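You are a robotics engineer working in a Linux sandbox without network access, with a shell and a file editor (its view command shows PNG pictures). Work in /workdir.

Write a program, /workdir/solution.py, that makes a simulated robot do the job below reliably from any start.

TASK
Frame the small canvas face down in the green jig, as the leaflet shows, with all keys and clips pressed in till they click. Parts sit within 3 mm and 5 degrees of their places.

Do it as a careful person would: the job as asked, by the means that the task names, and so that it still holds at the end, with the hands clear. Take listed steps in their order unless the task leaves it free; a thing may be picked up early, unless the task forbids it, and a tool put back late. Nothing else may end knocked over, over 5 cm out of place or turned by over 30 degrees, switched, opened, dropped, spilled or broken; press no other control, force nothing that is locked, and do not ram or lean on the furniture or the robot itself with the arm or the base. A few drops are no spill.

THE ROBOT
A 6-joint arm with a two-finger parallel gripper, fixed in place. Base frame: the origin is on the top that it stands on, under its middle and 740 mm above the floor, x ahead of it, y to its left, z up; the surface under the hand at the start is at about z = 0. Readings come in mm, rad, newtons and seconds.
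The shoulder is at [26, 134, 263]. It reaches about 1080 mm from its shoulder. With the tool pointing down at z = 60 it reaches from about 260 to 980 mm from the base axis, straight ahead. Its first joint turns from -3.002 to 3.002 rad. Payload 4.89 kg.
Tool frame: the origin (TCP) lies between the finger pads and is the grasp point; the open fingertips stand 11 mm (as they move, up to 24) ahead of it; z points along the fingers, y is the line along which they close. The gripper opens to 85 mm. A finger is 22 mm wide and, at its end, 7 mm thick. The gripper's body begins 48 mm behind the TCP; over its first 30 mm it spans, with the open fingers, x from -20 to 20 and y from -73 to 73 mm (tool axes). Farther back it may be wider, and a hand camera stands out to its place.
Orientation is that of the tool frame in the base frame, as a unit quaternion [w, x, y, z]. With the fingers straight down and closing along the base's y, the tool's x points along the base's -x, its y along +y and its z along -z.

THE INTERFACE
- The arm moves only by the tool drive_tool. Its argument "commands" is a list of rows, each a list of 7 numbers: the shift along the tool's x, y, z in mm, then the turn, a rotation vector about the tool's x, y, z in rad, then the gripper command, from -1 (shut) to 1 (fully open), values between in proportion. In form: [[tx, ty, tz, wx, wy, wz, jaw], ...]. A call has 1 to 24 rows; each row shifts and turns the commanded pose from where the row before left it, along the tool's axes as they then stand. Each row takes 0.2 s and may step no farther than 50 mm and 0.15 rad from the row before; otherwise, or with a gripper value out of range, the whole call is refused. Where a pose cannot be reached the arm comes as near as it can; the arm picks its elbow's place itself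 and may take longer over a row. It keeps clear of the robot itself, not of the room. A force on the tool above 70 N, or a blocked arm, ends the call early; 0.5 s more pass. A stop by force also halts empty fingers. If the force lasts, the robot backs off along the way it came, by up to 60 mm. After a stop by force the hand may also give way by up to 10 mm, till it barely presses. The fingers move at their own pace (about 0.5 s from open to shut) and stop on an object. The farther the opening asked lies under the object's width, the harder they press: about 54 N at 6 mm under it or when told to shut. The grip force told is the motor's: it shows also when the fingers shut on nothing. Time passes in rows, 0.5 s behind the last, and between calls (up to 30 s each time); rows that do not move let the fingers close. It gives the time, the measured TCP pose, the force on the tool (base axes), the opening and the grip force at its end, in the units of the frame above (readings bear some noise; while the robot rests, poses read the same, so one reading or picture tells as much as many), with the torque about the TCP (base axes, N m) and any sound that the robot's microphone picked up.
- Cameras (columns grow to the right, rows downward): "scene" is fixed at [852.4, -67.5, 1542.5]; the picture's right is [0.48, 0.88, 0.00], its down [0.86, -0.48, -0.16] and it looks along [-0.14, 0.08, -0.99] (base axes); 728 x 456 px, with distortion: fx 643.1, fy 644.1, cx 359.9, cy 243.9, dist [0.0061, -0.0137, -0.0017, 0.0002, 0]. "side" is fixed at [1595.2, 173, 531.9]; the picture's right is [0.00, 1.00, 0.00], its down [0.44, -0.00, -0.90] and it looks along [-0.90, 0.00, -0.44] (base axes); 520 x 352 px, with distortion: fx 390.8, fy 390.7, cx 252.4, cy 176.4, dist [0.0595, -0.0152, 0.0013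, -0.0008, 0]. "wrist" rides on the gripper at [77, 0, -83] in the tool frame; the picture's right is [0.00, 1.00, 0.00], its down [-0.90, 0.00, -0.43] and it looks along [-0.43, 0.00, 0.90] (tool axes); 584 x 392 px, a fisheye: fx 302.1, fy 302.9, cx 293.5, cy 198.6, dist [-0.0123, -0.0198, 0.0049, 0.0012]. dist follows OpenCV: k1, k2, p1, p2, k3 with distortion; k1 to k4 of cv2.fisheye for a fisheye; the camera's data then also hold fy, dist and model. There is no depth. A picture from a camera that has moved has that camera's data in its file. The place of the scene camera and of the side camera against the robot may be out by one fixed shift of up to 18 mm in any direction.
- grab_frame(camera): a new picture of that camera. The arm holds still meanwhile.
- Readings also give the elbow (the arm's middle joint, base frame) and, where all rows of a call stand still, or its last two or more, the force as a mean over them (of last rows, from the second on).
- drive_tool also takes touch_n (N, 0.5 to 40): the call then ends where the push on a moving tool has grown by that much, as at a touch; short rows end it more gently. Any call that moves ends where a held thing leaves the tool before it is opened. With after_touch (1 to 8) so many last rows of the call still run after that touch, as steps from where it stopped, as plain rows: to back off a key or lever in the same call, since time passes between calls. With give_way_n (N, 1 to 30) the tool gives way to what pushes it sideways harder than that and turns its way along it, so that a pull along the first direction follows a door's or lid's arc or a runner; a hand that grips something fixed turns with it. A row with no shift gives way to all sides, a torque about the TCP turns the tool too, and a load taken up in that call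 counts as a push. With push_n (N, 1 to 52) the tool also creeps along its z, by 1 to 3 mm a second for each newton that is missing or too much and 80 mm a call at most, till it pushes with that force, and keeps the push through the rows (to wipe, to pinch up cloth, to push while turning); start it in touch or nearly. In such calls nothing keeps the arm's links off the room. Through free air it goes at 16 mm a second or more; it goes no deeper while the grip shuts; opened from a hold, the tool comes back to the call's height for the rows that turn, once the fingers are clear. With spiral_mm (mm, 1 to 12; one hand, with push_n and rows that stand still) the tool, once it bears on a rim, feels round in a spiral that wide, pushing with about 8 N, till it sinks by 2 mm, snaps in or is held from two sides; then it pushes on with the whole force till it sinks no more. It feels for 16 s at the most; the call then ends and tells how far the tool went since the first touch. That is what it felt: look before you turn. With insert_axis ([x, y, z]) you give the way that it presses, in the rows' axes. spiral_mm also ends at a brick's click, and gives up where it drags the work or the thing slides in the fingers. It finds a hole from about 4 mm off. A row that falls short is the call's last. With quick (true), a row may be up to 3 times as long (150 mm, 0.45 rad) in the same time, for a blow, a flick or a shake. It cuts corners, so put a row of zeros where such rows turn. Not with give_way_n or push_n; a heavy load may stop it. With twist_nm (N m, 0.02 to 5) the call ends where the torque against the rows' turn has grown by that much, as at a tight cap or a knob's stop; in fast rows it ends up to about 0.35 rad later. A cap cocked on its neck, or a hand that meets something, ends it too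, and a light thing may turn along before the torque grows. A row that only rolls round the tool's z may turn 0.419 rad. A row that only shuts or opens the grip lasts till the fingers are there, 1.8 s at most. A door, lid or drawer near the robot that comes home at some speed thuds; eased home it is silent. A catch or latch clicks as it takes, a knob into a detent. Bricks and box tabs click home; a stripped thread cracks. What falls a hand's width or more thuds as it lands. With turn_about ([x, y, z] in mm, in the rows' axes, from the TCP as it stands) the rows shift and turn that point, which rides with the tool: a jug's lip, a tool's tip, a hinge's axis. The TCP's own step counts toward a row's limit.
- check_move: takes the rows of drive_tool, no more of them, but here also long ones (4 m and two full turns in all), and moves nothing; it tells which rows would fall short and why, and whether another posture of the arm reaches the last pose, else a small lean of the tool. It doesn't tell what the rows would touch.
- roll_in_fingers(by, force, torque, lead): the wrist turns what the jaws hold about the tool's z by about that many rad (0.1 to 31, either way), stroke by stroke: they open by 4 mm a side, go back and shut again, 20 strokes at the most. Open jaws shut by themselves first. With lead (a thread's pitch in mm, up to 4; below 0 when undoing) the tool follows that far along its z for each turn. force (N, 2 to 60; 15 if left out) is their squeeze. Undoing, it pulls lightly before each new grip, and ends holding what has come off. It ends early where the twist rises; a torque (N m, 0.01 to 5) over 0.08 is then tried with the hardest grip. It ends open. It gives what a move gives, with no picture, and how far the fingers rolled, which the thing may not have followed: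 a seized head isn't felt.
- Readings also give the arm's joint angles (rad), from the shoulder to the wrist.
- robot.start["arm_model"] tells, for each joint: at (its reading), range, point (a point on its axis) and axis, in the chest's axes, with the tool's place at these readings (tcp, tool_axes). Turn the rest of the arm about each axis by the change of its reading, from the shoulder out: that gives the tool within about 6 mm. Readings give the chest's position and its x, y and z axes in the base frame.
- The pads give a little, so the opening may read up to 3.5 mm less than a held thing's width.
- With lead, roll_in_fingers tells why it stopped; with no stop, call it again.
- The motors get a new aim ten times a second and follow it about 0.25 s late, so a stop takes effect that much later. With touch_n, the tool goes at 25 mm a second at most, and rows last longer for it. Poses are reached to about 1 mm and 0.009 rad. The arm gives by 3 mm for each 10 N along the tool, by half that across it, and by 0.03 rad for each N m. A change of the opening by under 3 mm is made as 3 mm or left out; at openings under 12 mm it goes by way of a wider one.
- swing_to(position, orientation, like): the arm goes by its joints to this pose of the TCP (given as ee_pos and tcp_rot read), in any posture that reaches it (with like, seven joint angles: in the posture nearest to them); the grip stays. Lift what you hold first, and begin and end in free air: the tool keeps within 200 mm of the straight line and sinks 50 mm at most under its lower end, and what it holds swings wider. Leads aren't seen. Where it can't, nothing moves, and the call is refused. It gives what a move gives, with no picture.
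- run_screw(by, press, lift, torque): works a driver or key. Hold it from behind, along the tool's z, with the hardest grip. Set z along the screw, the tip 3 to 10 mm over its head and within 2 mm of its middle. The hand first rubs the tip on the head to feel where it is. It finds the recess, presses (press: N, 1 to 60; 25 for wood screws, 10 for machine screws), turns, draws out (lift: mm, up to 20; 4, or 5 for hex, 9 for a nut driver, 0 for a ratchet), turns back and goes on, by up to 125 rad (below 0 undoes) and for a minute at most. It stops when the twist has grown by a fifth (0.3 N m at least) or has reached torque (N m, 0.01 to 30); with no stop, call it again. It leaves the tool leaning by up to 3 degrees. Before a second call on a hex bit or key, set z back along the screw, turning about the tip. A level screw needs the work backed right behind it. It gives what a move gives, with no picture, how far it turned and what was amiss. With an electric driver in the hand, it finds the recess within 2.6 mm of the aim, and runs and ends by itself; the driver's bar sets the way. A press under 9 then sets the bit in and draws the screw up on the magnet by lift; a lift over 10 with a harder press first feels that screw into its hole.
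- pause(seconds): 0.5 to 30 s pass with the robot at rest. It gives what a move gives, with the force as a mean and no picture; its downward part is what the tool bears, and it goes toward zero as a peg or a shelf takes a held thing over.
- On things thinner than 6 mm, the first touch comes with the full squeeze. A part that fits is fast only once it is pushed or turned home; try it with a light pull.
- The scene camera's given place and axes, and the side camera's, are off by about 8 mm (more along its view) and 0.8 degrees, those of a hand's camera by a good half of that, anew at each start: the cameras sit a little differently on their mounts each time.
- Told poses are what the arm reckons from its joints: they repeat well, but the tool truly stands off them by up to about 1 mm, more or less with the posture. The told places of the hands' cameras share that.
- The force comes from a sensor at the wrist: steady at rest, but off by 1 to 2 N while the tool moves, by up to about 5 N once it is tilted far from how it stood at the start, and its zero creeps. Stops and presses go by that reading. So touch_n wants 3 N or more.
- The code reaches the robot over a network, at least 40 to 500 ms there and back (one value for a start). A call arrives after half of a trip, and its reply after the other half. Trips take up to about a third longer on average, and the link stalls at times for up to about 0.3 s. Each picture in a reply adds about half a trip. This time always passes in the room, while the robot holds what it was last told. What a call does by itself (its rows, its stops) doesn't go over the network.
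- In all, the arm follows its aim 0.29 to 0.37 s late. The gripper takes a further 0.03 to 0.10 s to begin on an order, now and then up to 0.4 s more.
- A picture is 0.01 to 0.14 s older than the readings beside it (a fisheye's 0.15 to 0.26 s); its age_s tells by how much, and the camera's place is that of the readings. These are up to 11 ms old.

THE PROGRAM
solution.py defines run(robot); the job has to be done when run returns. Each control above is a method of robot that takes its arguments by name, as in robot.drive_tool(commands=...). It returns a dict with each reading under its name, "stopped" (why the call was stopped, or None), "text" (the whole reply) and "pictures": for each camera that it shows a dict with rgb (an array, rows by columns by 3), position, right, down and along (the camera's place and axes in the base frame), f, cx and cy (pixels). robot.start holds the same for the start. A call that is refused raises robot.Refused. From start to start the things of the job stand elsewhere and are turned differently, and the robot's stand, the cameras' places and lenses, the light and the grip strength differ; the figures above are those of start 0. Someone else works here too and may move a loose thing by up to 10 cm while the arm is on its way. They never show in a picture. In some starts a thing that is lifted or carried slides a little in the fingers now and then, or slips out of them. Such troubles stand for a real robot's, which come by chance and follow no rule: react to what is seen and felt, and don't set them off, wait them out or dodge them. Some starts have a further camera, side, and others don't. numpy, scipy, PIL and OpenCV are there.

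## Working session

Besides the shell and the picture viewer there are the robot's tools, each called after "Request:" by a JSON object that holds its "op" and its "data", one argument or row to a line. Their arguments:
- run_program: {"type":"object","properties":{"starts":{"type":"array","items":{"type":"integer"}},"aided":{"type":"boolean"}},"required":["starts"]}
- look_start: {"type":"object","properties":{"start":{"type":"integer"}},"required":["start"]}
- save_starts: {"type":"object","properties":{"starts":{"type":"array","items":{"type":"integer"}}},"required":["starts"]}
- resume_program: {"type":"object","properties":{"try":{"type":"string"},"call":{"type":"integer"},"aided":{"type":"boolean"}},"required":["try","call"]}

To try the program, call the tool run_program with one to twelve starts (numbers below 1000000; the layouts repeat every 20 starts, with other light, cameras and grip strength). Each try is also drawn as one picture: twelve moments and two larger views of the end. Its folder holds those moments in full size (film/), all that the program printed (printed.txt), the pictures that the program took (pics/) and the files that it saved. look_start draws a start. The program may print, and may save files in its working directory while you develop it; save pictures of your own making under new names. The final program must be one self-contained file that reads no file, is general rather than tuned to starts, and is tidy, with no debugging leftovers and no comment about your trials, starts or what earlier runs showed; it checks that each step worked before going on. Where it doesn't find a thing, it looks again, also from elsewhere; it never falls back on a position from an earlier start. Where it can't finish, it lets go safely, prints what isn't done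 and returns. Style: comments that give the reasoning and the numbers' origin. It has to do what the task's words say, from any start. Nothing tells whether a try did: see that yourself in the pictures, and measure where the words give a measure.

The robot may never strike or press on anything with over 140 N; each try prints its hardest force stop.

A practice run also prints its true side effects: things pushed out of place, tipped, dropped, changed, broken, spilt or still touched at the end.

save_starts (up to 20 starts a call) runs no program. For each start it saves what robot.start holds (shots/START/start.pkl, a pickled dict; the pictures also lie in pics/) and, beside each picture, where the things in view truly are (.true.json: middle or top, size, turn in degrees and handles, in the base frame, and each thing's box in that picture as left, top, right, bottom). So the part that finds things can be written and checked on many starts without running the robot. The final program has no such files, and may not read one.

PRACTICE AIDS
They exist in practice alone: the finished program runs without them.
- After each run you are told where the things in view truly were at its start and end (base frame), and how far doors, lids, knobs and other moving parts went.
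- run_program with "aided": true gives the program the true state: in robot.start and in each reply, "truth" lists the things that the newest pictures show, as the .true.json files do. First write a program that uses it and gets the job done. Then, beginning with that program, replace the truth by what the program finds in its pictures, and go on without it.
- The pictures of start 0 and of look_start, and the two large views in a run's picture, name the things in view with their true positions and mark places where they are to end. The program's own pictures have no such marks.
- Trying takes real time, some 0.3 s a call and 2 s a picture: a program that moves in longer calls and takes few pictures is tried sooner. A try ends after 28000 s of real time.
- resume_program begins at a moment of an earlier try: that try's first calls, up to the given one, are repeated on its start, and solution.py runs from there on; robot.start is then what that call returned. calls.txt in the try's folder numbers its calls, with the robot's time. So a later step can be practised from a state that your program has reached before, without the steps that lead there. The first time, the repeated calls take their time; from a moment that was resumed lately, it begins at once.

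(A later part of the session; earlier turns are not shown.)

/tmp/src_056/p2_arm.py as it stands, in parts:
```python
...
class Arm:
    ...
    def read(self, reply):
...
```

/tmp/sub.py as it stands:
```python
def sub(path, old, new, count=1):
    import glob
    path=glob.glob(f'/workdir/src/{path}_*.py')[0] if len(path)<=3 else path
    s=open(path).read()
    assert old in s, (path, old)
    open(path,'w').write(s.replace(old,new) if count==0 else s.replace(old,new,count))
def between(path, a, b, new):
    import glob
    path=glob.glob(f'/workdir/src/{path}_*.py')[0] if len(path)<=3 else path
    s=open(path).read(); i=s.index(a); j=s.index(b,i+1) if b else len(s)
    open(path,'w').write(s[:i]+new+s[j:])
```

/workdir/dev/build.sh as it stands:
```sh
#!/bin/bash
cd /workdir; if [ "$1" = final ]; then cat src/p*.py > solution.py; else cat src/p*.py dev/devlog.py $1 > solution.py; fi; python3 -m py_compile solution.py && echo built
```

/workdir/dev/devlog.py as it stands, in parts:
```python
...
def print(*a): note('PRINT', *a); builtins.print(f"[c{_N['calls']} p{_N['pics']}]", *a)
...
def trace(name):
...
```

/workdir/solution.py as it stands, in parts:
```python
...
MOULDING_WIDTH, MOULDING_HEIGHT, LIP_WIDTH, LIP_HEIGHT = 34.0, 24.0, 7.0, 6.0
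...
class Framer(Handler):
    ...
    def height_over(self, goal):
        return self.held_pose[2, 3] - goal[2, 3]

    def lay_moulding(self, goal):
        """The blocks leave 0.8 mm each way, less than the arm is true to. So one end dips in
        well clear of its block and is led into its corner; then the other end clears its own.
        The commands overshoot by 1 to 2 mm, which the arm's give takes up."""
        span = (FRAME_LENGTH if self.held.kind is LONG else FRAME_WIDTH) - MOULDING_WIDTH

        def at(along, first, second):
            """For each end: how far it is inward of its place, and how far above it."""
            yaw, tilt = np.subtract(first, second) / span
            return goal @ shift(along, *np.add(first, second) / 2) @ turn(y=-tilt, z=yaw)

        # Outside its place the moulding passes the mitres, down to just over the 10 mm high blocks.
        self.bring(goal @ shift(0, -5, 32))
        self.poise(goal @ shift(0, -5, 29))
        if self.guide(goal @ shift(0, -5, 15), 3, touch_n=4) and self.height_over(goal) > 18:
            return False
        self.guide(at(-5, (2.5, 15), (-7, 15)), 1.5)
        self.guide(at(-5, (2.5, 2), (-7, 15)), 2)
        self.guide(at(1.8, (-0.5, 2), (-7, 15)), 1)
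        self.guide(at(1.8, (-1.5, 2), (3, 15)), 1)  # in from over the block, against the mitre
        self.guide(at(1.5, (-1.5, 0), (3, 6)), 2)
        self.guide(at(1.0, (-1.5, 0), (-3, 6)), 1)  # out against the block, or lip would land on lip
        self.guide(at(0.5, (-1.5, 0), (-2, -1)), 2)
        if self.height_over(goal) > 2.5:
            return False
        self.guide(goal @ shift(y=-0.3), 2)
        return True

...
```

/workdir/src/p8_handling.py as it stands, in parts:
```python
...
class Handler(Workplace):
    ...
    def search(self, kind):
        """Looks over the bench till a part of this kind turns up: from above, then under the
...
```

```bash
cd /workdir; cat runs/056_start96/printed.txt | head -60; cat dev/t2.sh; cat dev/devlog.py
```

```text
[c218 p32] trying again: a short moulding did not go into its place
[c242 p35] trying again: a short moulding was not where it had been
[c251 p37] trying again: a short moulding was not where it had been
[c309 p41] trying again: a short moulding did not go into its place
[c1037 p100] the canvas is framed
[c1037 p100] robot 1376 s, real 1618 s, cpu 140 s
#!/bin/bash
grep -v "> check\|fit fit_freely\|fit find_leaflet" /workdir/runs/$1/trace.txt | awk -v a=$2 -v b=$3 '$1>=a && $1<=b' | sed -E 's/ +/ /g; s/stopped in row ([0-9]+): the force on the tool changed by as much as was asked; th/TOUCH r\1/; s/^ //' | cut -d" " -f1,3- | cut -c1-${4:-150}


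import pickle, time, inspect as _inspect, functools, builtins
np.set_printoptions(precision=2, suppress=True, linewidth=200)
_T = open('trace.txt', 'w'); _N = dict(pics=0, calls=0, t=0.0, depth=0)
def note(*a): builtins.print(f"{_N['calls']:4d} {_N['t']:6.0f} p{_N['pics']:<3d}" + ' ' * _N['depth'], *a, file=_T, flush=True)
def print(*a): note('PRINT', *a); builtins.print(f"[c{_N['calls']} p{_N['pics']}]", *a)
class _Robot:
    def __init__(s, r): s.r = r; s.start = r.start; s.Refused = r.Refused
    def __getattr__(s, name):
        def call(**k):
            o = getattr(s.r, name)(**k); _N['calls'] += 1; _N['t'] = o.get('time_s', _N['t'])
            if name == 'drive_tool' and (o.get('stopped') or o.get('heard')):
                note('  >', o.get('heard') or '', (o.get('stopped') or '')[:75], np.array(o['ee_pos']), np.array(o['wrist_force']))
            if name == 'check_move' and 'short' in o['text']: note('  > check', o['text'][:150])
            return o
        return call
def snap(self):
    self.arm.rest(1)
    o = self.robot.grab_frame(camera="wrist"); pic = o["pictures"]["wrist"]
    view = View(pic, self.mount, self.gain); view.hide_hand(self.arm.pose, self.arm.width)
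    view.truth = self.truth = o.get('truth'); view.index = _N['pics']; _N['pics'] += 1
    with open('log.pkl', 'ab') as f:
        pickle.dump(dict(pic=pic, tool=self.arm.pose, width=self.arm.width, mount=self.mount, balance=self.gain, truth=view.truth, jig=self.jig, leaflet=self.leaflet,
            by='<'.join(s.function for s in _inspect.stack(0)[1:9] if s.function != 'traced'), held=self.held and (self.held.kind.name, self.grasp), call=_N['calls'],
            frame=getattr(self, 'frame', None), home=self.leaflet_home, things=[(t.kind.name, t.pose, t.placed, t.match) for t in self.things]), f)
    return view
Workplace.snap = snap
def _d(self, x):
    if isinstance(x, Thing): return f"<{x.kind.name} {apply(inv(self.jig), x.point).round()} m{x.match:.2f} f{x.failures}>"
    if isinstance(x, Seat): return f"<seat {x.kind.name} {x.pose[:2, 3].round()}>"
    if isinstance(x, Grasp): return f"<g o{x.opening} w{x.worth:.2f}>"
    if isinstance(x, np.ndarray) and x.shape == (4, 4): return f"{apply(inv(self.jig), x[:3, 3]).round(1)}/{math.degrees(yaw_of(inv(self.jig) @ x)):.1f}"
    if isinstance(x, (bool, float, np.bool_, str)): return str(x)[:6]
    if isinstance(x, tuple): return ' '.join(_d(self, y) for y in x)
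    return ''
def trace(name):
    f = getattr(Framer, name)
    def traced(self, *a, **k):
        note(name, *[_d(self, x) for x in a]); _N['depth'] += 1
        try: r = f(self, *a, **k)
        finally: _N['depth'] -= 1
        if name in ('lay_moulding', 'sink', 'close_on', 'press'): note(' =', _d(self, r), _d(self, self.held_pose) if self.held else '', 'F', self.arm.force, 'M', self.arm.moment, 'w', self.arm.width)
        return r
    setattr(Framer, name, traced)
for _n in 'fill take close_on set_down set_aside make_way shift_leaflet slide_leaflet recover lay_moulding sink press turn_clip search_near drag'.split():
    if hasattr(Framer, _n): trace(_n)
_fo, _fs, _th, _ch = fit_outline, fit_solid, find_tab, Handler.bring
def _diff(a, b): d = inv(a) @ b; return np.r_[d[:3, 3], np.degrees(turn_between(np.eye(4), d))].round(1)
def fit_outline(o, pose, *a, **k):
    r = _fo(o, pose, *a, **k); by = _inspect.stack(0)[1].function
    if by not in ('find_large', 'find_jig', 'fit_large'): note(' fit', by, f"{r[1]:.2f}", _diff(pose, r[0]))
    return r
def fit_solid(o, pose, *a, **k):
    r = _fs(o, pose, *a, **k); by = _inspect.stack(0)[1].function
    if by not in ('search_solid', '<listcomp>'): note(' fit', by, f"{r[1]:.2f}", _diff(pose, r[0]))
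    return r
def find_tab(view, hole):
    r = _th(view, hole); note(' tab', r is not None and f"{math.degrees(yaw_of(r)):.1f} {r[:2, 3] - hole[:2]}", [(t['centre'], t['yaw'] + 90, t['tilt']) for t in view.truth or [] if t['name'] == 'canvas clip' and norm(t['centre'] - hole) < 30]); return r
def bring(self, pose):
    _ch(self, pose); p = apply(self.held_pose, self.held.kind.middle)
    if 'truth' not in self.robot.start: return
    if self.held.kind.small: return
    for t in self.truth or []:
        if norm(t['centre'] - p) < 20: note(' held: truth - est', (t['centre'] - p).round(1), 'yaw', t['yaw'], round(math.degrees(yaw_of(self.held_pose)), 1), 'tilt', t['tilt'])
Handler.bring = bring
_run = run
def run(robot):
    t = time.time(); c = time.process_time(); _run(_Robot(robot)); print(f"robot {_N['t']:.0f} s, real {time.time() - t:.0f} s, cpu {time.process_time() - c:.0f} s")
```

```bash
cd /workdir; python3 - <<'EOF'
import glob,re,numpy as np
ok=[];bad=[]
for f in sorted(glob.glob('runs/0[345]*/trace.txt')):
    L=open(f).read().split('\n')
    inlay=False
    for l in L:
        if 'lay_moulding' in l: inlay=True
        m=re.search(r' = (True|False) \[\s*([-\d. ]+)\]/\S+ F \[([-\d. ]+)\]',l)
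        if m and inlay:
            z=float(m.group(2).split()[2])-12; F=float(m.group(3).split()[2]); inlay=False
            (ok if m.group(1)=='True' else bad).append((f[5:-10],round(z,1),F))
print(len(ok),np.percentile([o[1] for o in ok],[0,5,50,95,99,100]))
print([o for o in ok if o[1]>1.3])
print(bad)
EOF
```

```text
356 [-0.6  -0.2   0.55  1.6   2.2   3.1 ]
[('033_start21', 1.8, 1.6), ('033_start21', 1.8, 2.4), ('033_start24', 1.9, 3.3), ('033_start26', 1.5, 0.0), ('033_start29', 1.5, 2.1), ('033_start30', 1.6, 4.2), ('033_start32', 1.7, 0.9), ('033_start33', 1.6, 0.1), ('037_start34', 1.5, 7.3), ('037_start34', 1.4, 2.7), ('037_start36', 1.8, -0.6), ('037_start37', 1.8, 8.0), ('037_start37', 1.5, 4.8), ('037_start37', 1.5, 5.8), ('037_start39', 1.7, 1.7), ('037_start40', 3.1, 6.4), ('037_start40', 2.7, 7.5), ('037_start40', 1.5, 6.7), ('037_start43', 1.6, 1.0), ('037_start48', 1.6, 0.0), ('038_start46', 1.7, -0.7), ('038_start53', 1.6, 0.4), ('038_start56', 1.6, -1.3), ('044_start50', 1.4, 3.3), ('048_start58', 1.8, 1.8), ('050_start78', 1.7, -1.8), ('055_start84', 1.6, 6.4), ('056_start100', 2.4, 6.8), ('056_start71', 2.2, 5.8), ('056_start91', 2.1, 3.0), ('056_start96', 2.2, 3.5), ('056_start97', 2.0, 3.2)]
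[('033_start25', 6.0, -0.9), ('033_start30', 6.0, 0.8), ('033_start30', 5.8, -1.5), ('033_start32', 4.9, -0.3), ('033_start33', 5.5, 11.0), ('033_start33', 5.2, 8.2), ('037_start34', 6.0, 1.5), ('037_start34', 4.6, 0.9), ('037_start35', 3.7, 2.3), ('037_start35', 23.0, -0.6), ('037_start35', 3.9, 1.6), ('037_start35', 4.8, -1.2), ('037_start35', 4.0, -1.0), ('037_start36', 5.2, -0.9), ('037_start36', 4.9, 0.1), ('037_start38', 4.0, 10.3), ('037_start39', 17.6, -2.6), ('037_start39', 19.5, -2.4), ('037_start39', 16.5, -0.8), ('037_start40', 23.2, -0.8), ('037_start40', 4.9, -0.1), ('037_start40', 8.0, 1.9), ('037_start40', 7.7, 0.5), ('037_start40', 7.9, 0.8), ('037_start40', 20.6, 0.3), ('037_start40', 17.6, -1.1), ('037_start40', 18.7, -1.2), ('037_start40', 20.4, -1.3), ('037_start40', 18.8, -0.7), ('037_start40', 21.3, -1.2), ('037_start40', 18.7, 0.2), ('037_start40', 20.0, -0.2), ('037_start40', 19.2, -0.2), ('037_start40', 19.4, -0.4), ('037_start40', 19.9, -0.2), ('037_start40', 19.3, -0.2), ('037_start40', 19.2, -0.9), ('037_start40', 19.4, 0.2), ('037_start40', 19.6, 0.1), ('037_start40', 19.5, -0.7), ('037_start40', 10.1, 1.5), ('037_start40', 9.8, 1.8), ('037_start40', 19.5, 0.4), ('037_start40', 21.3, 0.2), ('037_start40', 18.9, -0.9), ('037_start40', 21.3, -1.0), ('037_start40', 20.6, -0.4), ('037_start40', 20.3, -0.8), ('037_start40', 18.5, 0.5), ('037_start40', 20.4, -0.4), ('037_start41', 5.7, 0.8), ('037_start41', 4.8, 2.1), ('037_start41', 6.2, 0.4), ('037_start41', 6.6, 2.2), ('037_start43', 3.7, 4.0), ('037_start47', 16.1, 0.1), ('037_start47', 18.7, -1.4), ('037_start47', 5.2, 0.3), ('037_start48', 4.4, 6.4), ('037_start48', 4.9, 1.0), ('037_start48', 5.4, -0.3), ('037_start52', 20.8, -0.6), ('037_start52', 21.4, -1.1), ('038_start40', 5.2, 6.9), ('038_start40',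 4.8, 9.9), ('038_start40', 4.8, 14.6), ('038_start40', 4.5, 2.9), ('038_start40', 4.0, 9.2), ('038_start40', 4.6, 11.3), ('038_start40', 23.7, -0.5), ('038_start40', 23.6, 0.0), ('038_start50', 3.6, 2.0), ('038_start50', 4.4, 11.7), ('038_start50', 4.6, 2.0), ('038_start50', 4.5, 11.0), ('038_start50', 5.6, 14.1), ('038_start50', 4.4, 11.9), ('038_start50', 4.3, 10.3), ('038_start50', 4.5, 11.5), ('038_start50', 4.9, -0.7), ('038_start50', 4.9, 0.8), ('038_start50', 5.5, 1.2), ('038_start50', 5.0, 11.4), ('038_start50', 5.0, -0.9), ('038_start50', 4.7, 1.5), ('038_start50', 4.9, 11.7), ('038_start50', 4.3, 11.2), ('038_start50', 4.2, 0.3), ('038_start50', 4.5, 11.1), ('038_start50', 5.0, 12.5), ('038_start55', 4.4, 10.3), ('038_start55', 4.1, 11.6), ('038_start57', 23.7, 0.2), ('038_start57', 26.2, -2.1), ('038_start57', 23.9, 2.0), ('038_start57', 24.0, 0.1), ('041_start50', 3.7, 8.6), ('043_start50', 4.4, 6.3), ('043_start50', 3.6, -0.8), ('044_start50', 4.5, -0.4), ('044_start50', 5.0, 0.7), ('044_start50', 3.6, 1.0), ('044_start50', 23.0, -1.4), ('045_start50', 14.3, -2.2), ('046_start50', 30.0, -1.0), ('046_start50', 17.8, -1.2), ('046_start50', 17.3, -0.8), ('046_start50', 19.6, -1.6), ('048_start58', 2.7, 8.3), ('048_start58', 3.9, 9.8), ('048_start60', 4.2, 11.0), ('056_start100', 2.8, 7.3), ('056_start103', 4.1, 12.2), ('056_start96', 4.4, 10.1), ('056_start96', 6.1, 15.7), ('056_start96', 2.8, 8.9), ('056_start96', 2.7, 9.8)]
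```

```bash
cd /workdir; cat > /tmp/e2.py <<'EOF'
exec(open('/tmp/sub.py').read())
sub('p9','''        if self.height_over(goal) > 2.5:
            return False
''','''        if self.height_over(goal) > LIP_HEIGHT / 2:  # an end lies on its neighbour's lip or on a block
            return False
''')
EOF
python3 /tmp/e2.py; dev/build.sh final; awk 'length>120' solution.py; wc -l solution.py; python3 -m pyflakes solution.py 2>&1 | head; grep -n -i "truth\|debug\|start [0-9]\|trial\|open(" solution.py; head -40 solution.py
```

```text
built
2417 solution.py
python3.13: No module named pyflakes
2082:        if plan or not self.seat_is_open(part, seat, boxes):
2086:    def seat_is_open(self, part, seat, boxes):
2097:            return self.can_take(part, boxes, rough) and self.seat_is_open(part, seat, boxes)
"""Frames the small canvas face down in the green jig.

The order is the leaflet's: long mouldings, short mouldings, four dovetail keys, the canvas,
four clips. Keys and clips are pressed till they click.

Everything is found with the hand camera, which is first calibrated on the jig's blocks. Each
part is looked at again just before it is taken, and checked by sight, feel or sound once it is
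in. Holds and ways are planned against boxes round all that stands on the bench; where the
leaflet keeps the arm from a part it is slid aside, and slid back at the end. A step that fails
raises Failed, the hand is made free, and the step begins anew with a fresh look.

Units are mm, rad and newtons; poses are in the robot's base frame unless a comment says otherwise.
"""

import math
from collections import namedtuple
from functools import lru_cache

import cv2
import numpy as np
from scipy.ndimage import map_coordinates
from scipy.spatial.transform import Rotation

rad = math.radians
inv = np.linalg.inv
norm = np.linalg.norm
X, Y, Z = np.eye(3)
UP = Z


class Failed(Exception):
    """A step did not work; the part is looked for anew and the step is tried again."""


TROUBLES = (Failed, ValueError, cv2.error)  # a picture with nothing in it can upset a fit


# ----------------------------------------------------------------------------------------
# Poses: 4 x 4 matrices, in mm and rad
# ----------------------------------------------------------------------------------------
```

Request:
{"op": "run_program", "data": {
  "starts": [106,107,108,109,110,111,112,113,114,115,116,117]
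}}

```text
start 106: the program ran to its end; ended at 1353 s after 915 calls; force stops 1, the hardest at 70 N; side effects: none; picture: runs/057_start106/film.png
truly, at the start (base frame, mm): long frame moulding middle [292.0, 162.0, 12.0], turned -178.0 degrees; short frame moulding middle [379.0, 12.0, 12.0], turned -179.0 degrees; long frame moulding middle [339.0, 84.0, 12.0], turned -4.0 degrees; short frame moulding middle [389.0, -88.0, 12.0], turned 17.0 degrees; small canvas middle [430.0, 815.0, 9.0], turned -66.0 degrees; dovetail key middle [512.0, 633.0, 8.0], turned -28.0 degrees; canvas clip middle [434.0, 635.0, 7.0], turned -68.0 degrees; dovetail key middle [331.0, 621.0, 8.0], turned 121.0 degrees; canvas clip middle [237.0, 875.0, 7.0], turned -157.0 degrees; dovetail key middle [20.0, 736.0, 8.0], turned 114.0 degrees; canvas clip middle [141.0, 499.0, 7.0], turned 57.0 degrees; dovetail key middle [241.0, 665.0, 8.0], turned -160.0 degrees; canvas clip middle [267.0, 721.0, 7.0], turned -75.0 degrees; leaflet middle [-24.0, 400.0, 133.0], turned 90.0 degrees; clip holder middle [170.0, 760.0, 8.0], turned 90.0 degrees
truly, at the end (base frame, mm): long frame moulding middle [241.0, 400.0, 24.0], turned -90.0 degrees; short frame moulding middle [346.0, 535.0, 24.0], turned 180.0 degrees; long frame moulding middle [450.0, 400.0, 24.0], turned 90.0 degrees; short frame moulding middle [346.0, 265.0, 24.0], turned 0.0 degrees; small canvas middle [346.0, 399.0, 27.0], turned 90.0 degrees; dovetail key middle [237.0, 262.0, 28.0], turned 90.0 degrees; canvas clip middle [249.0, 400.0, 37.0], turned -89.0 degrees; dovetail key middle [454.0, 538.0, 28.0], turned 90.0 degrees; canvas clip middle [346.0, 274.0, 37.0], turned 0.0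 degrees; dovetail key middle [454.0, 262.0, 28.0], turned 0.0 degrees; canvas clip middle [441.0, 400.0, 37.0], turned 89.0 degrees; dovetail key middle [238.0, 538.0, 28.0], turned 179.0 degrees; canvas clip middle [346.0, 526.0, 37.0], turned -179.0 degrees; leaflet middle [-29.0, 409.0, 133.0], turned 89.0 degrees
trying again: stopped in row 14: the held thing left the tool; the commanded pose is now the measured one
trying again: the jaws did not close on a clip as they should
trying again: a clip was not where it had been
the canvas is framed

start 107: the program ran to its end; ended at 1383 s after 842 calls; force stops 0; side effects: none; picture: runs/057_start107/film.png
truly, at the start (base frame, mm): long frame moulding middle [356.0, 168.0, 12.0], turned -173.0 degrees; short frame moulding middle [339.0, -2.0, 12.0], turned 179.0 degrees; long frame moulding middle [379.0, 75.0, 12.0], turned -6.0 degrees; short frame moulding middle [379.0, -104.0, 12.0], turned -16.0 degrees; small canvas middle [401.0, 809.0, 9.0], turned 91.0 degrees; dovetail key middle [477.0, 635.0, 8.0], turned -69.0 degrees; canvas clip middle [149.0, 414.0, 7.0], turned -80.0 degrees; dovetail key middle [279.0, 799.0, 8.0], turned 97.0 degrees; canvas clip middle [53.0, 695.0, 7.0], turned -40.0 degrees; dovetail key middle [153.0, 566.0, 8.0], turned -16.0 degrees; canvas clip middle [173.0, 744.0, 17.0], turned 74.0 degrees; dovetail key middle [209.0, 833.0, 8.0], turned -75.0 degrees; canvas clip middle [292.0, 618.0, 7.0], turned -93.0 degrees; leaflet middle [-12.0, 402.0, 133.0], turned 90.0 degrees; clip holder middle [153.0, 748.0, 8.0], turned 90.0 degrees
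truly, at the end (base frame, mm): long frame moulding middle [241.0, 401.0, 24.0], turned -90.0 degrees; short frame moulding middle [345.0, 266.0, 24.0], turned 0.0 degrees; long frame moulding middle [450.0, 401.0, 24.0], turned 90.0 degrees; short frame moulding middle [346.0, 535.0, 24.0], turned 180.0 degrees; small canvas middle [345.0, 401.0, 27.0], turned 90.0 degrees; dovetail key middle [453.0, 263.0, 28.0], turned -180.0 degrees; canvas clip middle [249.0, 401.0, 37.0], turned -90.0 degrees; dovetail key middle [454.0, 539.0, 28.0], turned 90.0 degrees; canvas clip middle [345.0, 275.0, 37.0], turned 0.0 degrees; dovetail key middle [238.0, 538.0, 28.0], turned 0.0 degrees; canvas clip middle [346.0, 526.0, 37.0], turned -180.0 degrees; dovetail key middle [237.0, 263.0, 28.0], turned -91.0 degrees; canvas clip middle [441.0, 401.0, 37.0], turned 89.0 degrees; leaflet middle [-14.0, 417.0, 133.0], turned 90.0 degrees; clip holder middle [153.0, 748.0, 8.0], turned 90.0 degrees
trying again: a clip was not where it had been
trying again: a clip was not where it had been
trying again: a clip was not where it had been
the canvas is framed

start 108: the program ran to its end; ended at 1363 s after 925 calls; force stops 0; side effects: none; picture: runs/057_start108/film.png
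truly, at the start (base frame, mm): long frame moulding middle [458.0, -78.0, 12.0], turned 139.0 degrees; short frame moulding middle [324.0, -170.0, 12.0], turned 135.0 degrees; long frame moulding middle [373.0, -101.0, 12.0], turned -47.0 degrees; short frame moulding middle [258.0, -190.0, 12.0], turned 135.0 degrees; small canvas middle [949.0, 349.0, 9.0], turned -134.0 degrees; dovetail key middle [564.0, 381.0, 8.0], turned -139.0 degrees; canvas clip middle [840.0, 450.0, 7.0], turned -178.0 degrees; dovetail key middle [848.0, 92.0, 8.0], turned 33.0 degrees; canvas clip middle [568.0, 531.0, 7.0], turned 95.0 degrees; dovetail key middle [852.0, 221.0, 8.0], turned -155.0 degrees; canvas clip middle [699.0, 353.0, 7.0], turned -19.0 degrees; dovetail key middle [870.0, 568.0, 8.0], turned 118.0 degrees; canvas clip middle [636.0, 612.0, 7.0], turned -162.0 degrees; leaflet middle [315.0, 259.0, 133.0], turned 49.0 degrees
truly, at the end (base frame, mm): long frame moulding middle [523.0, 183.0, 24.0], turned -135.0 degrees; short frame moulding middle [693.0, 205.0, 24.0], turned 135.0 degrees; long frame moulding middle [672.0, 35.0, 24.0], turned 45.0 degrees; short frame moulding middle [502.0, 14.0, 24.0], turned -45.0 degrees; small canvas middle [598.0, 109.0, 27.0], turned -135.0 degrees; dovetail key middle [619.0, 283.0, 28.0], turned 134.0 degrees; canvas clip middle [529.0, 177.0, 37.0], turned -135.0 degrees; dovetail key middle [772.0, 131.0, 28.0], turned 45.0 degrees; canvas clip middle [508.0, 20.0, 37.0], turned -45.0 degrees; dovetail key middle [576.0, -65.0, 28.0], turned 136.0 degrees; canvas clip middle [666.0, 41.0, 37.0], turned 45.0 degrees; dovetail key middle [423.0, 88.0, 28.0], turned 45.0 degrees; canvas clip middle [687.0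, 199.0, 37.0], turned 135.0 degrees; leaflet middle [313.0, 261.0, 133.0], turned 48.0 degrees
trying again: a key was not where it had been
the canvas is framed

start 109: the program ran to its end; ended at 1354 s after 879 calls; force stops 0; side effects: none; picture: runs/057_start109/film.png
truly, at the start (base frame, mm): long frame moulding middle [323.0, 272.0, 12.0], turned -10.0 degrees; short frame moulding middle [352.0, 109.0, 12.0], turned 180.0 degrees; long frame moulding middle [377.0, 184.0, 12.0], turned 2.0 degrees; short frame moulding middle [393.0, 43.0, 12.0], turned 4.0 degrees; small canvas middle [465.0, 872.0, 9.0], turned -89.0 degrees; dovetail key middle [291.0, 965.0, 8.0], turned 119.0 degrees; canvas clip middle [176.0, 461.0, 7.0], turned 30.0 degrees; dovetail key middle [234.0, 748.0, 8.0], turned 12.0 degrees; canvas clip middle [-17.0, 777.0, 7.0], turned 113.0 degrees; dovetail key middle [290.0, 804.0, 8.0], turned 73.0 degrees; canvas clip middle [71.0, 694.0, 7.0], turned 67.0 degrees; dovetail key middle [277.0, 900.0, 8.0], turned -75.0 degrees; canvas clip middle [98.0, 755.0, 7.0], turned -10.0 degrees; leaflet middle [8.0, 430.0, 133.0], turned 97.0 degrees
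truly, at the end (base frame, mm): long frame moulding middle [449.0, 500.0, 24.0], turned 90.0 degrees; short frame moulding middle [345.0, 635.0, 24.0], turned 180.0 degrees; long frame moulding middle [240.0, 500.0, 24.0], turned -90.0 degrees; short frame moulding middle [345.0, 365.0, 24.0], turned 0.0 degrees; small canvas middle [345.0, 499.0, 27.0], turned -90.0 degrees; dovetail key middle [237.0, 362.0, 28.0], turned 90.0 degrees; canvas clip middle [441.0, 500.0, 37.0], turned 90.0 degrees; dovetail key middle [237.0, 638.0, 28.0], turned 0.0 degrees; canvas clip middle [345.0, 374.0, 37.0], turned -1.0 degrees; dovetail key middle [453.0, 362.0, 28.0], turned -1.0 degrees; canvas clip middle [344.0, 626.0, 37.0], turned 179.0 degrees; dovetail key middle [453.0, 638.0, 28.0], turned -90.0 degrees; canvas clip middle [249.0, 500.0, 37.0], turned -91.0 degrees; leaflet middle [2.0, 460.0, 133.0], turned 84.0 degrees; clip holder middle [170.0, 860.0, 8.0], turned 90.0 degrees
the canvas is framed

start 110: the simulator could not run this start; take another

start 111: the program ran to its end; ended at 1185 s after 878 calls; force stops 0; side effects: none; picture: runs/057_start111/film.png
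truly, at the start (base frame, mm): long frame moulding middle [417.0, -68.0, 12.0], turned 134.0 degrees; short frame moulding middle [292.0, -150.0, 12.0], turned 133.0 degrees; long frame moulding middle [347.0, -105.0, 12.0], turned -47.0 degrees; short frame moulding middle [233.0, -231.0, 12.0], turned -44.0 degrees; small canvas middle [957.0, 357.0, 9.0], turned -120.0 degrees; dovetail key middle [711.0, 364.0, 8.0], turned 14.0 degrees; canvas clip middle [572.0, 399.0, 7.0], turned -41.0 degrees; dovetail key middle [645.0, 614.0, 8.0], turned 153.0 degrees; canvas clip middle [493.0, 313.0, 7.0], turned -96.0 degrees; dovetail key middle [594.0, 604.0, 8.0], turned -130.0 degrees; canvas clip middle [774.0, 289.0, 7.0], turned -143.0 degrees; dovetail key middle [826.0, 204.0, 8.0], turned 83.0 degrees; canvas clip middle [823.0, 483.0, 7.0], turned 37.0 degrees; leaflet middle [300.0, 320.0, 133.0], turned 45.0 degrees
truly, at the end (base frame, mm): long frame moulding middle [523.0, 183.0, 24.0], turned -135.0 degrees; short frame moulding middle [693.0, 204.0, 24.0], turned 135.0 degrees; long frame moulding middle [672.0, 36.0, 24.0], turned 45.0 degrees; short frame moulding middle [502.0, 14.0, 24.0], turned -45.0 degrees; small canvas middle [597.0, 109.0, 27.0], turned -135.0 degrees; dovetail key middle [423.0, 88.0, 28.0], turned 44.0 degrees; canvas clip middle [687.0, 199.0, 37.0], turned 135.0 degrees; dovetail key middle [772.0, 131.0, 28.0], turned -135.0 degrees; canvas clip middle [666.0, 41.0, 37.0], turned 46.0 degrees; dovetail key middle [619.0, 283.0, 28.0], turned 135.0 degrees; canvas clip middle [530.0, 177.0, 37.0], turned -134.0 degrees; dovetail key middle [576.0, -65.0, 28.0], turned -44.0 degrees; canvas clip middle [508.0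, 20.0, 37.0], turned -45.0 degrees; leaflet middle [298.0, 322.0, 133.0], turned 45.0 degrees; clip holder middle [728.0, 488.0, 8.0], turned 45.0 degrees
the canvas is framed

start 112: the program ran to its end; ended at 1266 s after 885 calls; force stops 0; side effects: none; picture: runs/057_start112/film.png
truly, at the start (base frame, mm): long frame moulding middle [350.0, 160.0, 12.0], turned 179.0 degrees; short frame moulding middle [391.0, 12.0, 12.0], turned -179.0 degrees; long frame moulding middle [321.0, 94.0, 12.0], turned 2.0 degrees; short frame moulding middle [418.0, -68.0, 12.0], turned -1.0 degrees; small canvas middle [426.0, 749.0, 9.0], turned 90.0 degrees; dovetail key middle [275.0, 779.0, 8.0], turned -113.0 degrees; canvas clip middle [127.0, 443.0, 7.0], turned 154.0 degrees; dovetail key middle [267.0, 670.0, 8.0], turned -61.0 degrees; canvas clip middle [58.0, 892.0, 7.0], turned 76.0 degrees; dovetail key middle [93.0, 716.0, 8.0], turned 96.0 degrees; canvas clip middle [267.0, 586.0, 9.0], turned 70.0 degrees; dovetail key middle [121.0, 561.0, 8.0], turned -150.0 degrees; canvas clip middle [27.0, 685.0, 7.0], turned 128.0 degrees; leaflet middle [-14.0, 410.0, 133.0], turned 91.0 degrees; clip holder middle [170.0, 760.0, 8.0], turned 90.0 degrees
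truly, at the end (base frame, mm): long frame moulding middle [241.0, 400.0, 24.0], turned -90.0 degrees; short frame moulding middle [346.0, 534.0, 24.0], turned 180.0 degrees; long frame moulding middle [450.0, 400.0, 24.0], turned 90.0 degrees; short frame moulding middle [345.0, 265.0, 24.0], turned 0.0 degrees; small canvas middle [346.0, 399.0, 27.0], turned 90.0 degrees; dovetail key middle [237.0, 262.0, 28.0], turned -91.0 degrees; canvas clip middle [441.0, 400.0, 37.0], turned 90.0 degrees; dovetail key middle [454.0, 538.0, 28.0], turned -90.0 degrees; canvas clip middle [345.0, 274.0, 37.0], turned 1.0 degrees; dovetail key middle [453.0, 261.0, 28.0], turned 1.0 degrees; canvas clip middle [346.0, 526.0, 37.0], turned -179.0 degrees; dovetail key middle [238.0, 538.0, 28.0], turned 179.0 degrees; canvas clip middle [249.0, 400.0, 37.0], turned -89.0 degrees; leaflet middle [-16.0, 411.0, 133.0], turned 91.0 degrees
the canvas is framed

start 113: the program ran to its end; ended at 1363 s after 944 calls; force stops 0; side effects: none; picture: runs/057_start113/film.png
truly, at the start (base frame, mm): long frame moulding middle [462.0, -79.0, 12.0], turned 131.0 degrees; short frame moulding middle [351.0, -198.0, 12.0], turned 132.0 degrees; long frame moulding middle [398.0, -130.0, 12.0], turned -45.0 degrees; short frame moulding middle [271.0, -259.0, 12.0], turned 130.0 degrees; small canvas middle [867.0, 304.0, 9.0], turned -42.0 degrees; dovetail key middle [686.0, 369.0, 8.0], turned 55.0 degrees; canvas clip middle [636.0, 651.0, 7.0], turned 11.0 degrees; dovetail key middle [666.0, 535.0, 8.0], turned 84.0 degrees; canvas clip middle [559.0, 305.0, 7.0], turned -41.0 degrees; dovetail key middle [970.0, 490.0, 8.0], turned 59.0 degrees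; canvas clip middle [613.0, 479.0, 7.0], turned -46.0 degrees; dovetail key middle [879.0, 529.0, 8.0], turned 126.0 degrees; canvas clip middle [599.0, 350.0, 7.0], turned -172.0 degrees; leaflet middle [373.0, 331.0, 133.0], turned 46.0 degrees; clip holder middle [728.0, 488.0, 8.0], turned 45.0 degrees
truly, at the end (base frame, mm): long frame moulding middle [524.0, 184.0, 24.0], turned -135.0 degrees; short frame moulding middle [693.0, 205.0, 24.0], turned 135.0 degrees; long frame moulding middle [672.0, 36.0, 24.0], turned 45.0 degrees; short frame moulding middle [503.0, 14.0, 24.0], turned -45.0 degrees; small canvas middle [597.0, 110.0, 27.0], turned -135.0 degrees; dovetail key middle [576.0, -65.0, 28.0], turned -46.0 degrees; canvas clip middle [687.0, 199.0, 37.0], turned 135.0 degrees; dovetail key middle [619.0, 284.0, 28.0], turned -45.0 degrees; canvas clip middle [666.0, 42.0, 37.0], turned 44.0 degrees; dovetail key middle [424.0, 89.0, 28.0], turned 45.0 degrees; canvas clip middle [530.0, 178.0, 37.0], turned -133.0 degrees; dovetail key middle [772.0, 131.0, 28.0], turned 45.0 degrees; canvas clip middle [509.0, 20.0, 37.0], turned -45.0 degrees; leaflet middle [371.0, 333.0, 133.0], turned 46.0 degrees
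the canvas is framed

start 114: the program ran to its end; ended at 1299 s after 880 calls; force stops 0; side effects: none; picture: runs/057_start114/film.png
truly, at the start (base frame, mm): long frame moulding middle [336.0, 269.0, 12.0], turned 176.0 degrees; short frame moulding middle [335.0, 105.0, 12.0], turned -180.0 degrees; long frame moulding middle [335.0, 167.0, 12.0], turned -1.0 degrees; short frame moulding middle [405.0, 23.0, 12.0], turned -11.0 degrees; small canvas middle [386.0, 933.0, 9.0], turned -1.0 degrees; dovetail key middle [177.0, 671.0, 8.0], turned -50.0 degrees; canvas clip middle [267.0, 789.0, 7.0], turned 78.0 degrees; dovetail key middle [35.0, 739.0, 8.0], turned -170.0 degrees; canvas clip middle [97.0, 861.0, 7.0], turned 154.0 degrees; dovetail key middle [128.0, 707.0, 8.0], turned 149.0 degrees; canvas clip middle [211.0, 740.0, 7.0], turned -101.0 degrees; dovetail key middle [429.0, 765.0, 8.0], turned 89.0 degrees; canvas clip middle [139.0, 555.0, 7.0], turned 61.0 degrees
truly, at the end (base frame, mm): long frame moulding middle [240.0, 500.0, 24.0], turned -90.0 degrees; short frame moulding middle [345.0, 365.0, 24.0], turned 0.0 degrees; long frame moulding middle [450.0, 500.0, 24.0], turned 90.0 degrees; short frame moulding middle [345.0, 635.0, 24.0], turned 180.0 degrees; small canvas middle [345.0, 501.0, 27.0], turned -90.0 degrees; dovetail key middle [453.0, 638.0, 28.0], turned 91.0 degrees; canvas clip middle [345.0, 374.0, 37.0], turned -1.0 degrees; dovetail key middle [237.0, 362.0, 28.0], turned -90.0 degrees; canvas clip middle [345.0, 626.0, 37.0], turned -180.0 degrees; dovetail key middle [237.0, 638.0, 28.0], turned 180.0 degrees; canvas clip middle [441.0, 501.0, 37.0], turned 89.0 degrees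; dovetail key middle [453.0, 362.0, 28.0], turned 0.0 degrees; canvas clip middle [249.0, 500.0, 37.0], turned -91.0 degrees; leaflet middle [-5.0, 480.0, 133.0], turned 91.0 degrees; clip holder middle [170.0, 860.0, 8.0], turned 90.0 degrees
trying again: stopped in row 10: the held thing left the tool; the commanded pose is now the measured one
trying again: a clip was not where it had been
trying again: a clip was not where it had been
the canvas is framed

start 115: the program ran to its end; ended at 1318 s after 926 calls; force stops 0; side effects: none; picture: runs/057_start115/film.png
truly, at the start (base frame, mm): long frame moulding middle [397.0, -14.0, 12.0], turned 129.0 degrees; short frame moulding middle [335.0, -175.0, 12.0], turned 127.0 degrees; long frame moulding middle [404.0, -133.0, 12.0], turned -46.0 degrees; short frame moulding middle [259.0, -264.0, 12.0], turned -28.0 degrees; small canvas middle [913.0, 327.0, 9.0], turned 39.0 degrees; dovetail key middle [809.0, 464.0, 8.0], turned 96.0 degrees; canvas clip middle [569.0, 348.0, 7.0], turned -99.0 degrees; dovetail key middle [879.0, 576.0, 8.0], turned 123.0 degrees; canvas clip middle [789.0, 221.0, 7.0], turned -120.0 degrees; dovetail key middle [850.0, 144.0, 8.0], turned -17.0 degrees; canvas clip middle [581.0, 575.0, 7.0], turned -160.0 degrees; dovetail key middle [585.0, 451.0, 8.0], turned -129.0 degrees; canvas clip middle [502.0, 301.0, 7.0], turned 24.0 degrees; leaflet middle [298.0, 316.0, 133.0], turned 45.0 degrees; clip holder middle [728.0, 488.0, 8.0], turned 45.0 degrees
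truly, at the end (base frame, mm): long frame moulding middle [524.0, 183.0, 24.0], turned -135.0 degrees; short frame moulding middle [693.0, 204.0, 24.0], turned 135.0 degrees; long frame moulding middle [671.0, 35.0, 24.0], turned 45.0 degrees; short frame moulding middle [503.0, 14.0, 24.0], turned -45.0 degrees; small canvas middle [597.0, 108.0, 27.0], turned -135.0 degrees; dovetail key middle [771.0, 130.0, 28.0], turned 45.0 degrees; canvas clip middle [687.0, 198.0, 37.0], turned 134.0 degrees; dovetail key middle [424.0, 88.0, 28.0], turned 45.0 degrees; canvas clip middle [530.0, 177.0, 37.0], turned -135.0 degrees; dovetail key middle [576.0, -65.0, 28.0], turned -44.0 degrees; canvas clip middle [509.0, 20.0, 37.0], turned -45.0 degrees; dovetail key middle [619.0, 283.0, 28.0], turned 135.0 degrees; canvas clip middle [665.0, 41.0, 37.0], turned 46.0 degrees; leaflet middle [298.0, 316.0, 133.0], turned 45.0 degrees; clip holder middle [728.0, 488.0, 8.0], turned 45.0 degrees
the canvas is framed

start 116: the program ran to its end; ended at 1337 s after 972 calls; force stops 0; side effects: none; picture: runs/057_start116/film.png
truly, at the start (base frame, mm): long frame moulding middle [372.0, 155.0, 12.0], turned -4.0 degrees; short frame moulding middle [353.0, 10.0, 12.0], turned -176.0 degrees; long frame moulding middle [334.0, 80.0, 12.0], turned 0.0 degrees; short frame moulding middle [369.0, -111.0, 12.0], turned 4.0 degrees; small canvas middle [426.0, 773.0, 9.0], turned 96.0 degrees; dovetail key middle [129.0, 453.0, 8.0], turned -39.0 degrees; canvas clip middle [128.0, 622.0, 7.0], turned 47.0 degrees; dovetail key middle [281.0, 619.0, 8.0], turned -26.0 degrees; canvas clip middle [376.0, 586.0, 9.0], turned 70.0 degrees;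 dovetail key middle [128.0, 935.0, 8.0], turned 0.0 degrees; canvas clip middle [36.0, 673.0, 7.0], turned -63.0 degrees; dovetail key middle [107.0, 891.0, 8.0], turned 6.0 degrees; canvas clip middle [258.0, 737.0, 7.0], turned 13.0 degrees; leaflet middle [-14.0, 406.0, 133.0], turned 90.0 degrees
truly, at the end (base frame, mm): long frame moulding middle [449.0, 400.0, 24.0], turned 90.0 degrees; short frame moulding middle [345.0, 266.0, 24.0], turned 0.0 degrees; long frame moulding middle [240.0, 401.0, 24.0], turned -90.0 degrees; short frame moulding middle [345.0, 535.0, 24.0], turned 180.0 degrees; small canvas middle [345.0, 399.0, 27.0], turned 90.0 degrees; dovetail key middle [453.0, 262.0, 28.0], turned 0.0 degrees; canvas clip middle [441.0, 400.0, 37.0], turned 90.0 degrees; dovetail key middle [237.0, 538.0, 28.0], turned 0.0 degrees; canvas clip middle [345.0, 274.0, 37.0], turned 0.0 degrees; dovetail key middle [237.0, 263.0, 28.0], turned 90.0 degrees; canvas clip middle [345.0, 526.0, 37.0], turned 180.0 degrees; dovetail key middle [453.0, 538.0, 28.0], turned 90.0 degrees; canvas clip middle [249.0, 400.0, 37.0], turned -91.0 degrees; leaflet middle [-17.0, 407.0, 133.0], turned 90.0 degrees; clip holder middle [170.0, 760.0, 8.0], turned 90.0 degrees
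trying again: stopped in row 18: the held thing left the tool; the commanded pose is now the measured one
trying again: a clip was not where it had been
trying again: stopped in row 20: the held thing left the tool; the commanded pose is now the measured one
the canvas is framed

start 117: the program ran to its end; ended at 1779 s after 994 calls; force stops 0; side effects: none; picture: runs/057_start117/film.png
truly, at the start (base frame, mm): long frame moulding middle [399.0, -10.0, 12.0], turned 128.0 degrees; short frame moulding middle [321.0, -163.0, 12.0], turned 141.0 degrees; long frame moulding middle [292.0, -24.0, 12.0], turned -44.0 degrees; short frame moulding middle [241.0, -222.0, 12.0], turned -54.0 degrees; small canvas middle [927.0, 316.0, 9.0], turned 46.0 degrees; dovetail key middle [860.0, 562.0, 8.0], turned 133.0 degrees; canvas clip middle [847.0, 468.0, 7.0], turned -16.0 degrees; dovetail key middle [518.0, 316.0, 8.0], turned -118.0 degrees; canvas clip middle [727.0, 337.0, 7.0], turned -110.0 degrees; dovetail key middle [906.0, 594.0, 8.0], turned 166.0 degrees; canvas clip middle [606.0, 497.0, 7.0], turned -175.0 degrees; dovetail key middle [595.0, 394.0, 8.0], turned -48.0 degrees; canvas clip middle [718.0, 617.0, 7.0], turned 172.0 degrees; leaflet middle [325.0, 320.0, 133.0], turned 43.0 degrees; clip holder middle [728.0, 488.0, 8.0], turned 45.0 degrees
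truly, at the end (base frame, mm): long frame moulding middle [672.0, 36.0, 24.0], turned 45.0 degrees; short frame moulding middle [693.0, 204.0, 24.0], turned 135.0 degrees; long frame moulding middle [524.0, 184.0, 24.0], turned -135.0 degrees; short frame moulding middle [502.0, 15.0, 24.0], turned -45.0 degrees; small canvas middle [597.0, 109.0, 27.0], turned 45.0 degrees; dovetail key middle [772.0, 131.0, 28.0], turned -135.0 degrees; canvas clip middle [509.0, 21.0, 37.0], turned -46.0 degrees; dovetail key middle [576.0, -64.0, 28.0], turned 135.0 degrees; canvas clip middle [530.0, 178.0, 37.0], turned -134.0 degrees; dovetail key middle [424.0, 89.0, 28.0], turned -135.0 degrees; canvas clip middle [666.0, 41.0, 37.0], turned 46.0 degrees; dovetail key middle [619.0, 283.0, 28.0], turned -46.0 degrees; canvas clip middle [687.0, 198.0, 37.0], turned 136.0 degrees; leaflet middle [324.0, 320.0, 133.0], turned 42.0 degrees; clip holder middle [728.0, 488.0, 8.0], turned 45.0 degrees
trying again: a key cannot be taken where it lies
the canvas is framed
```

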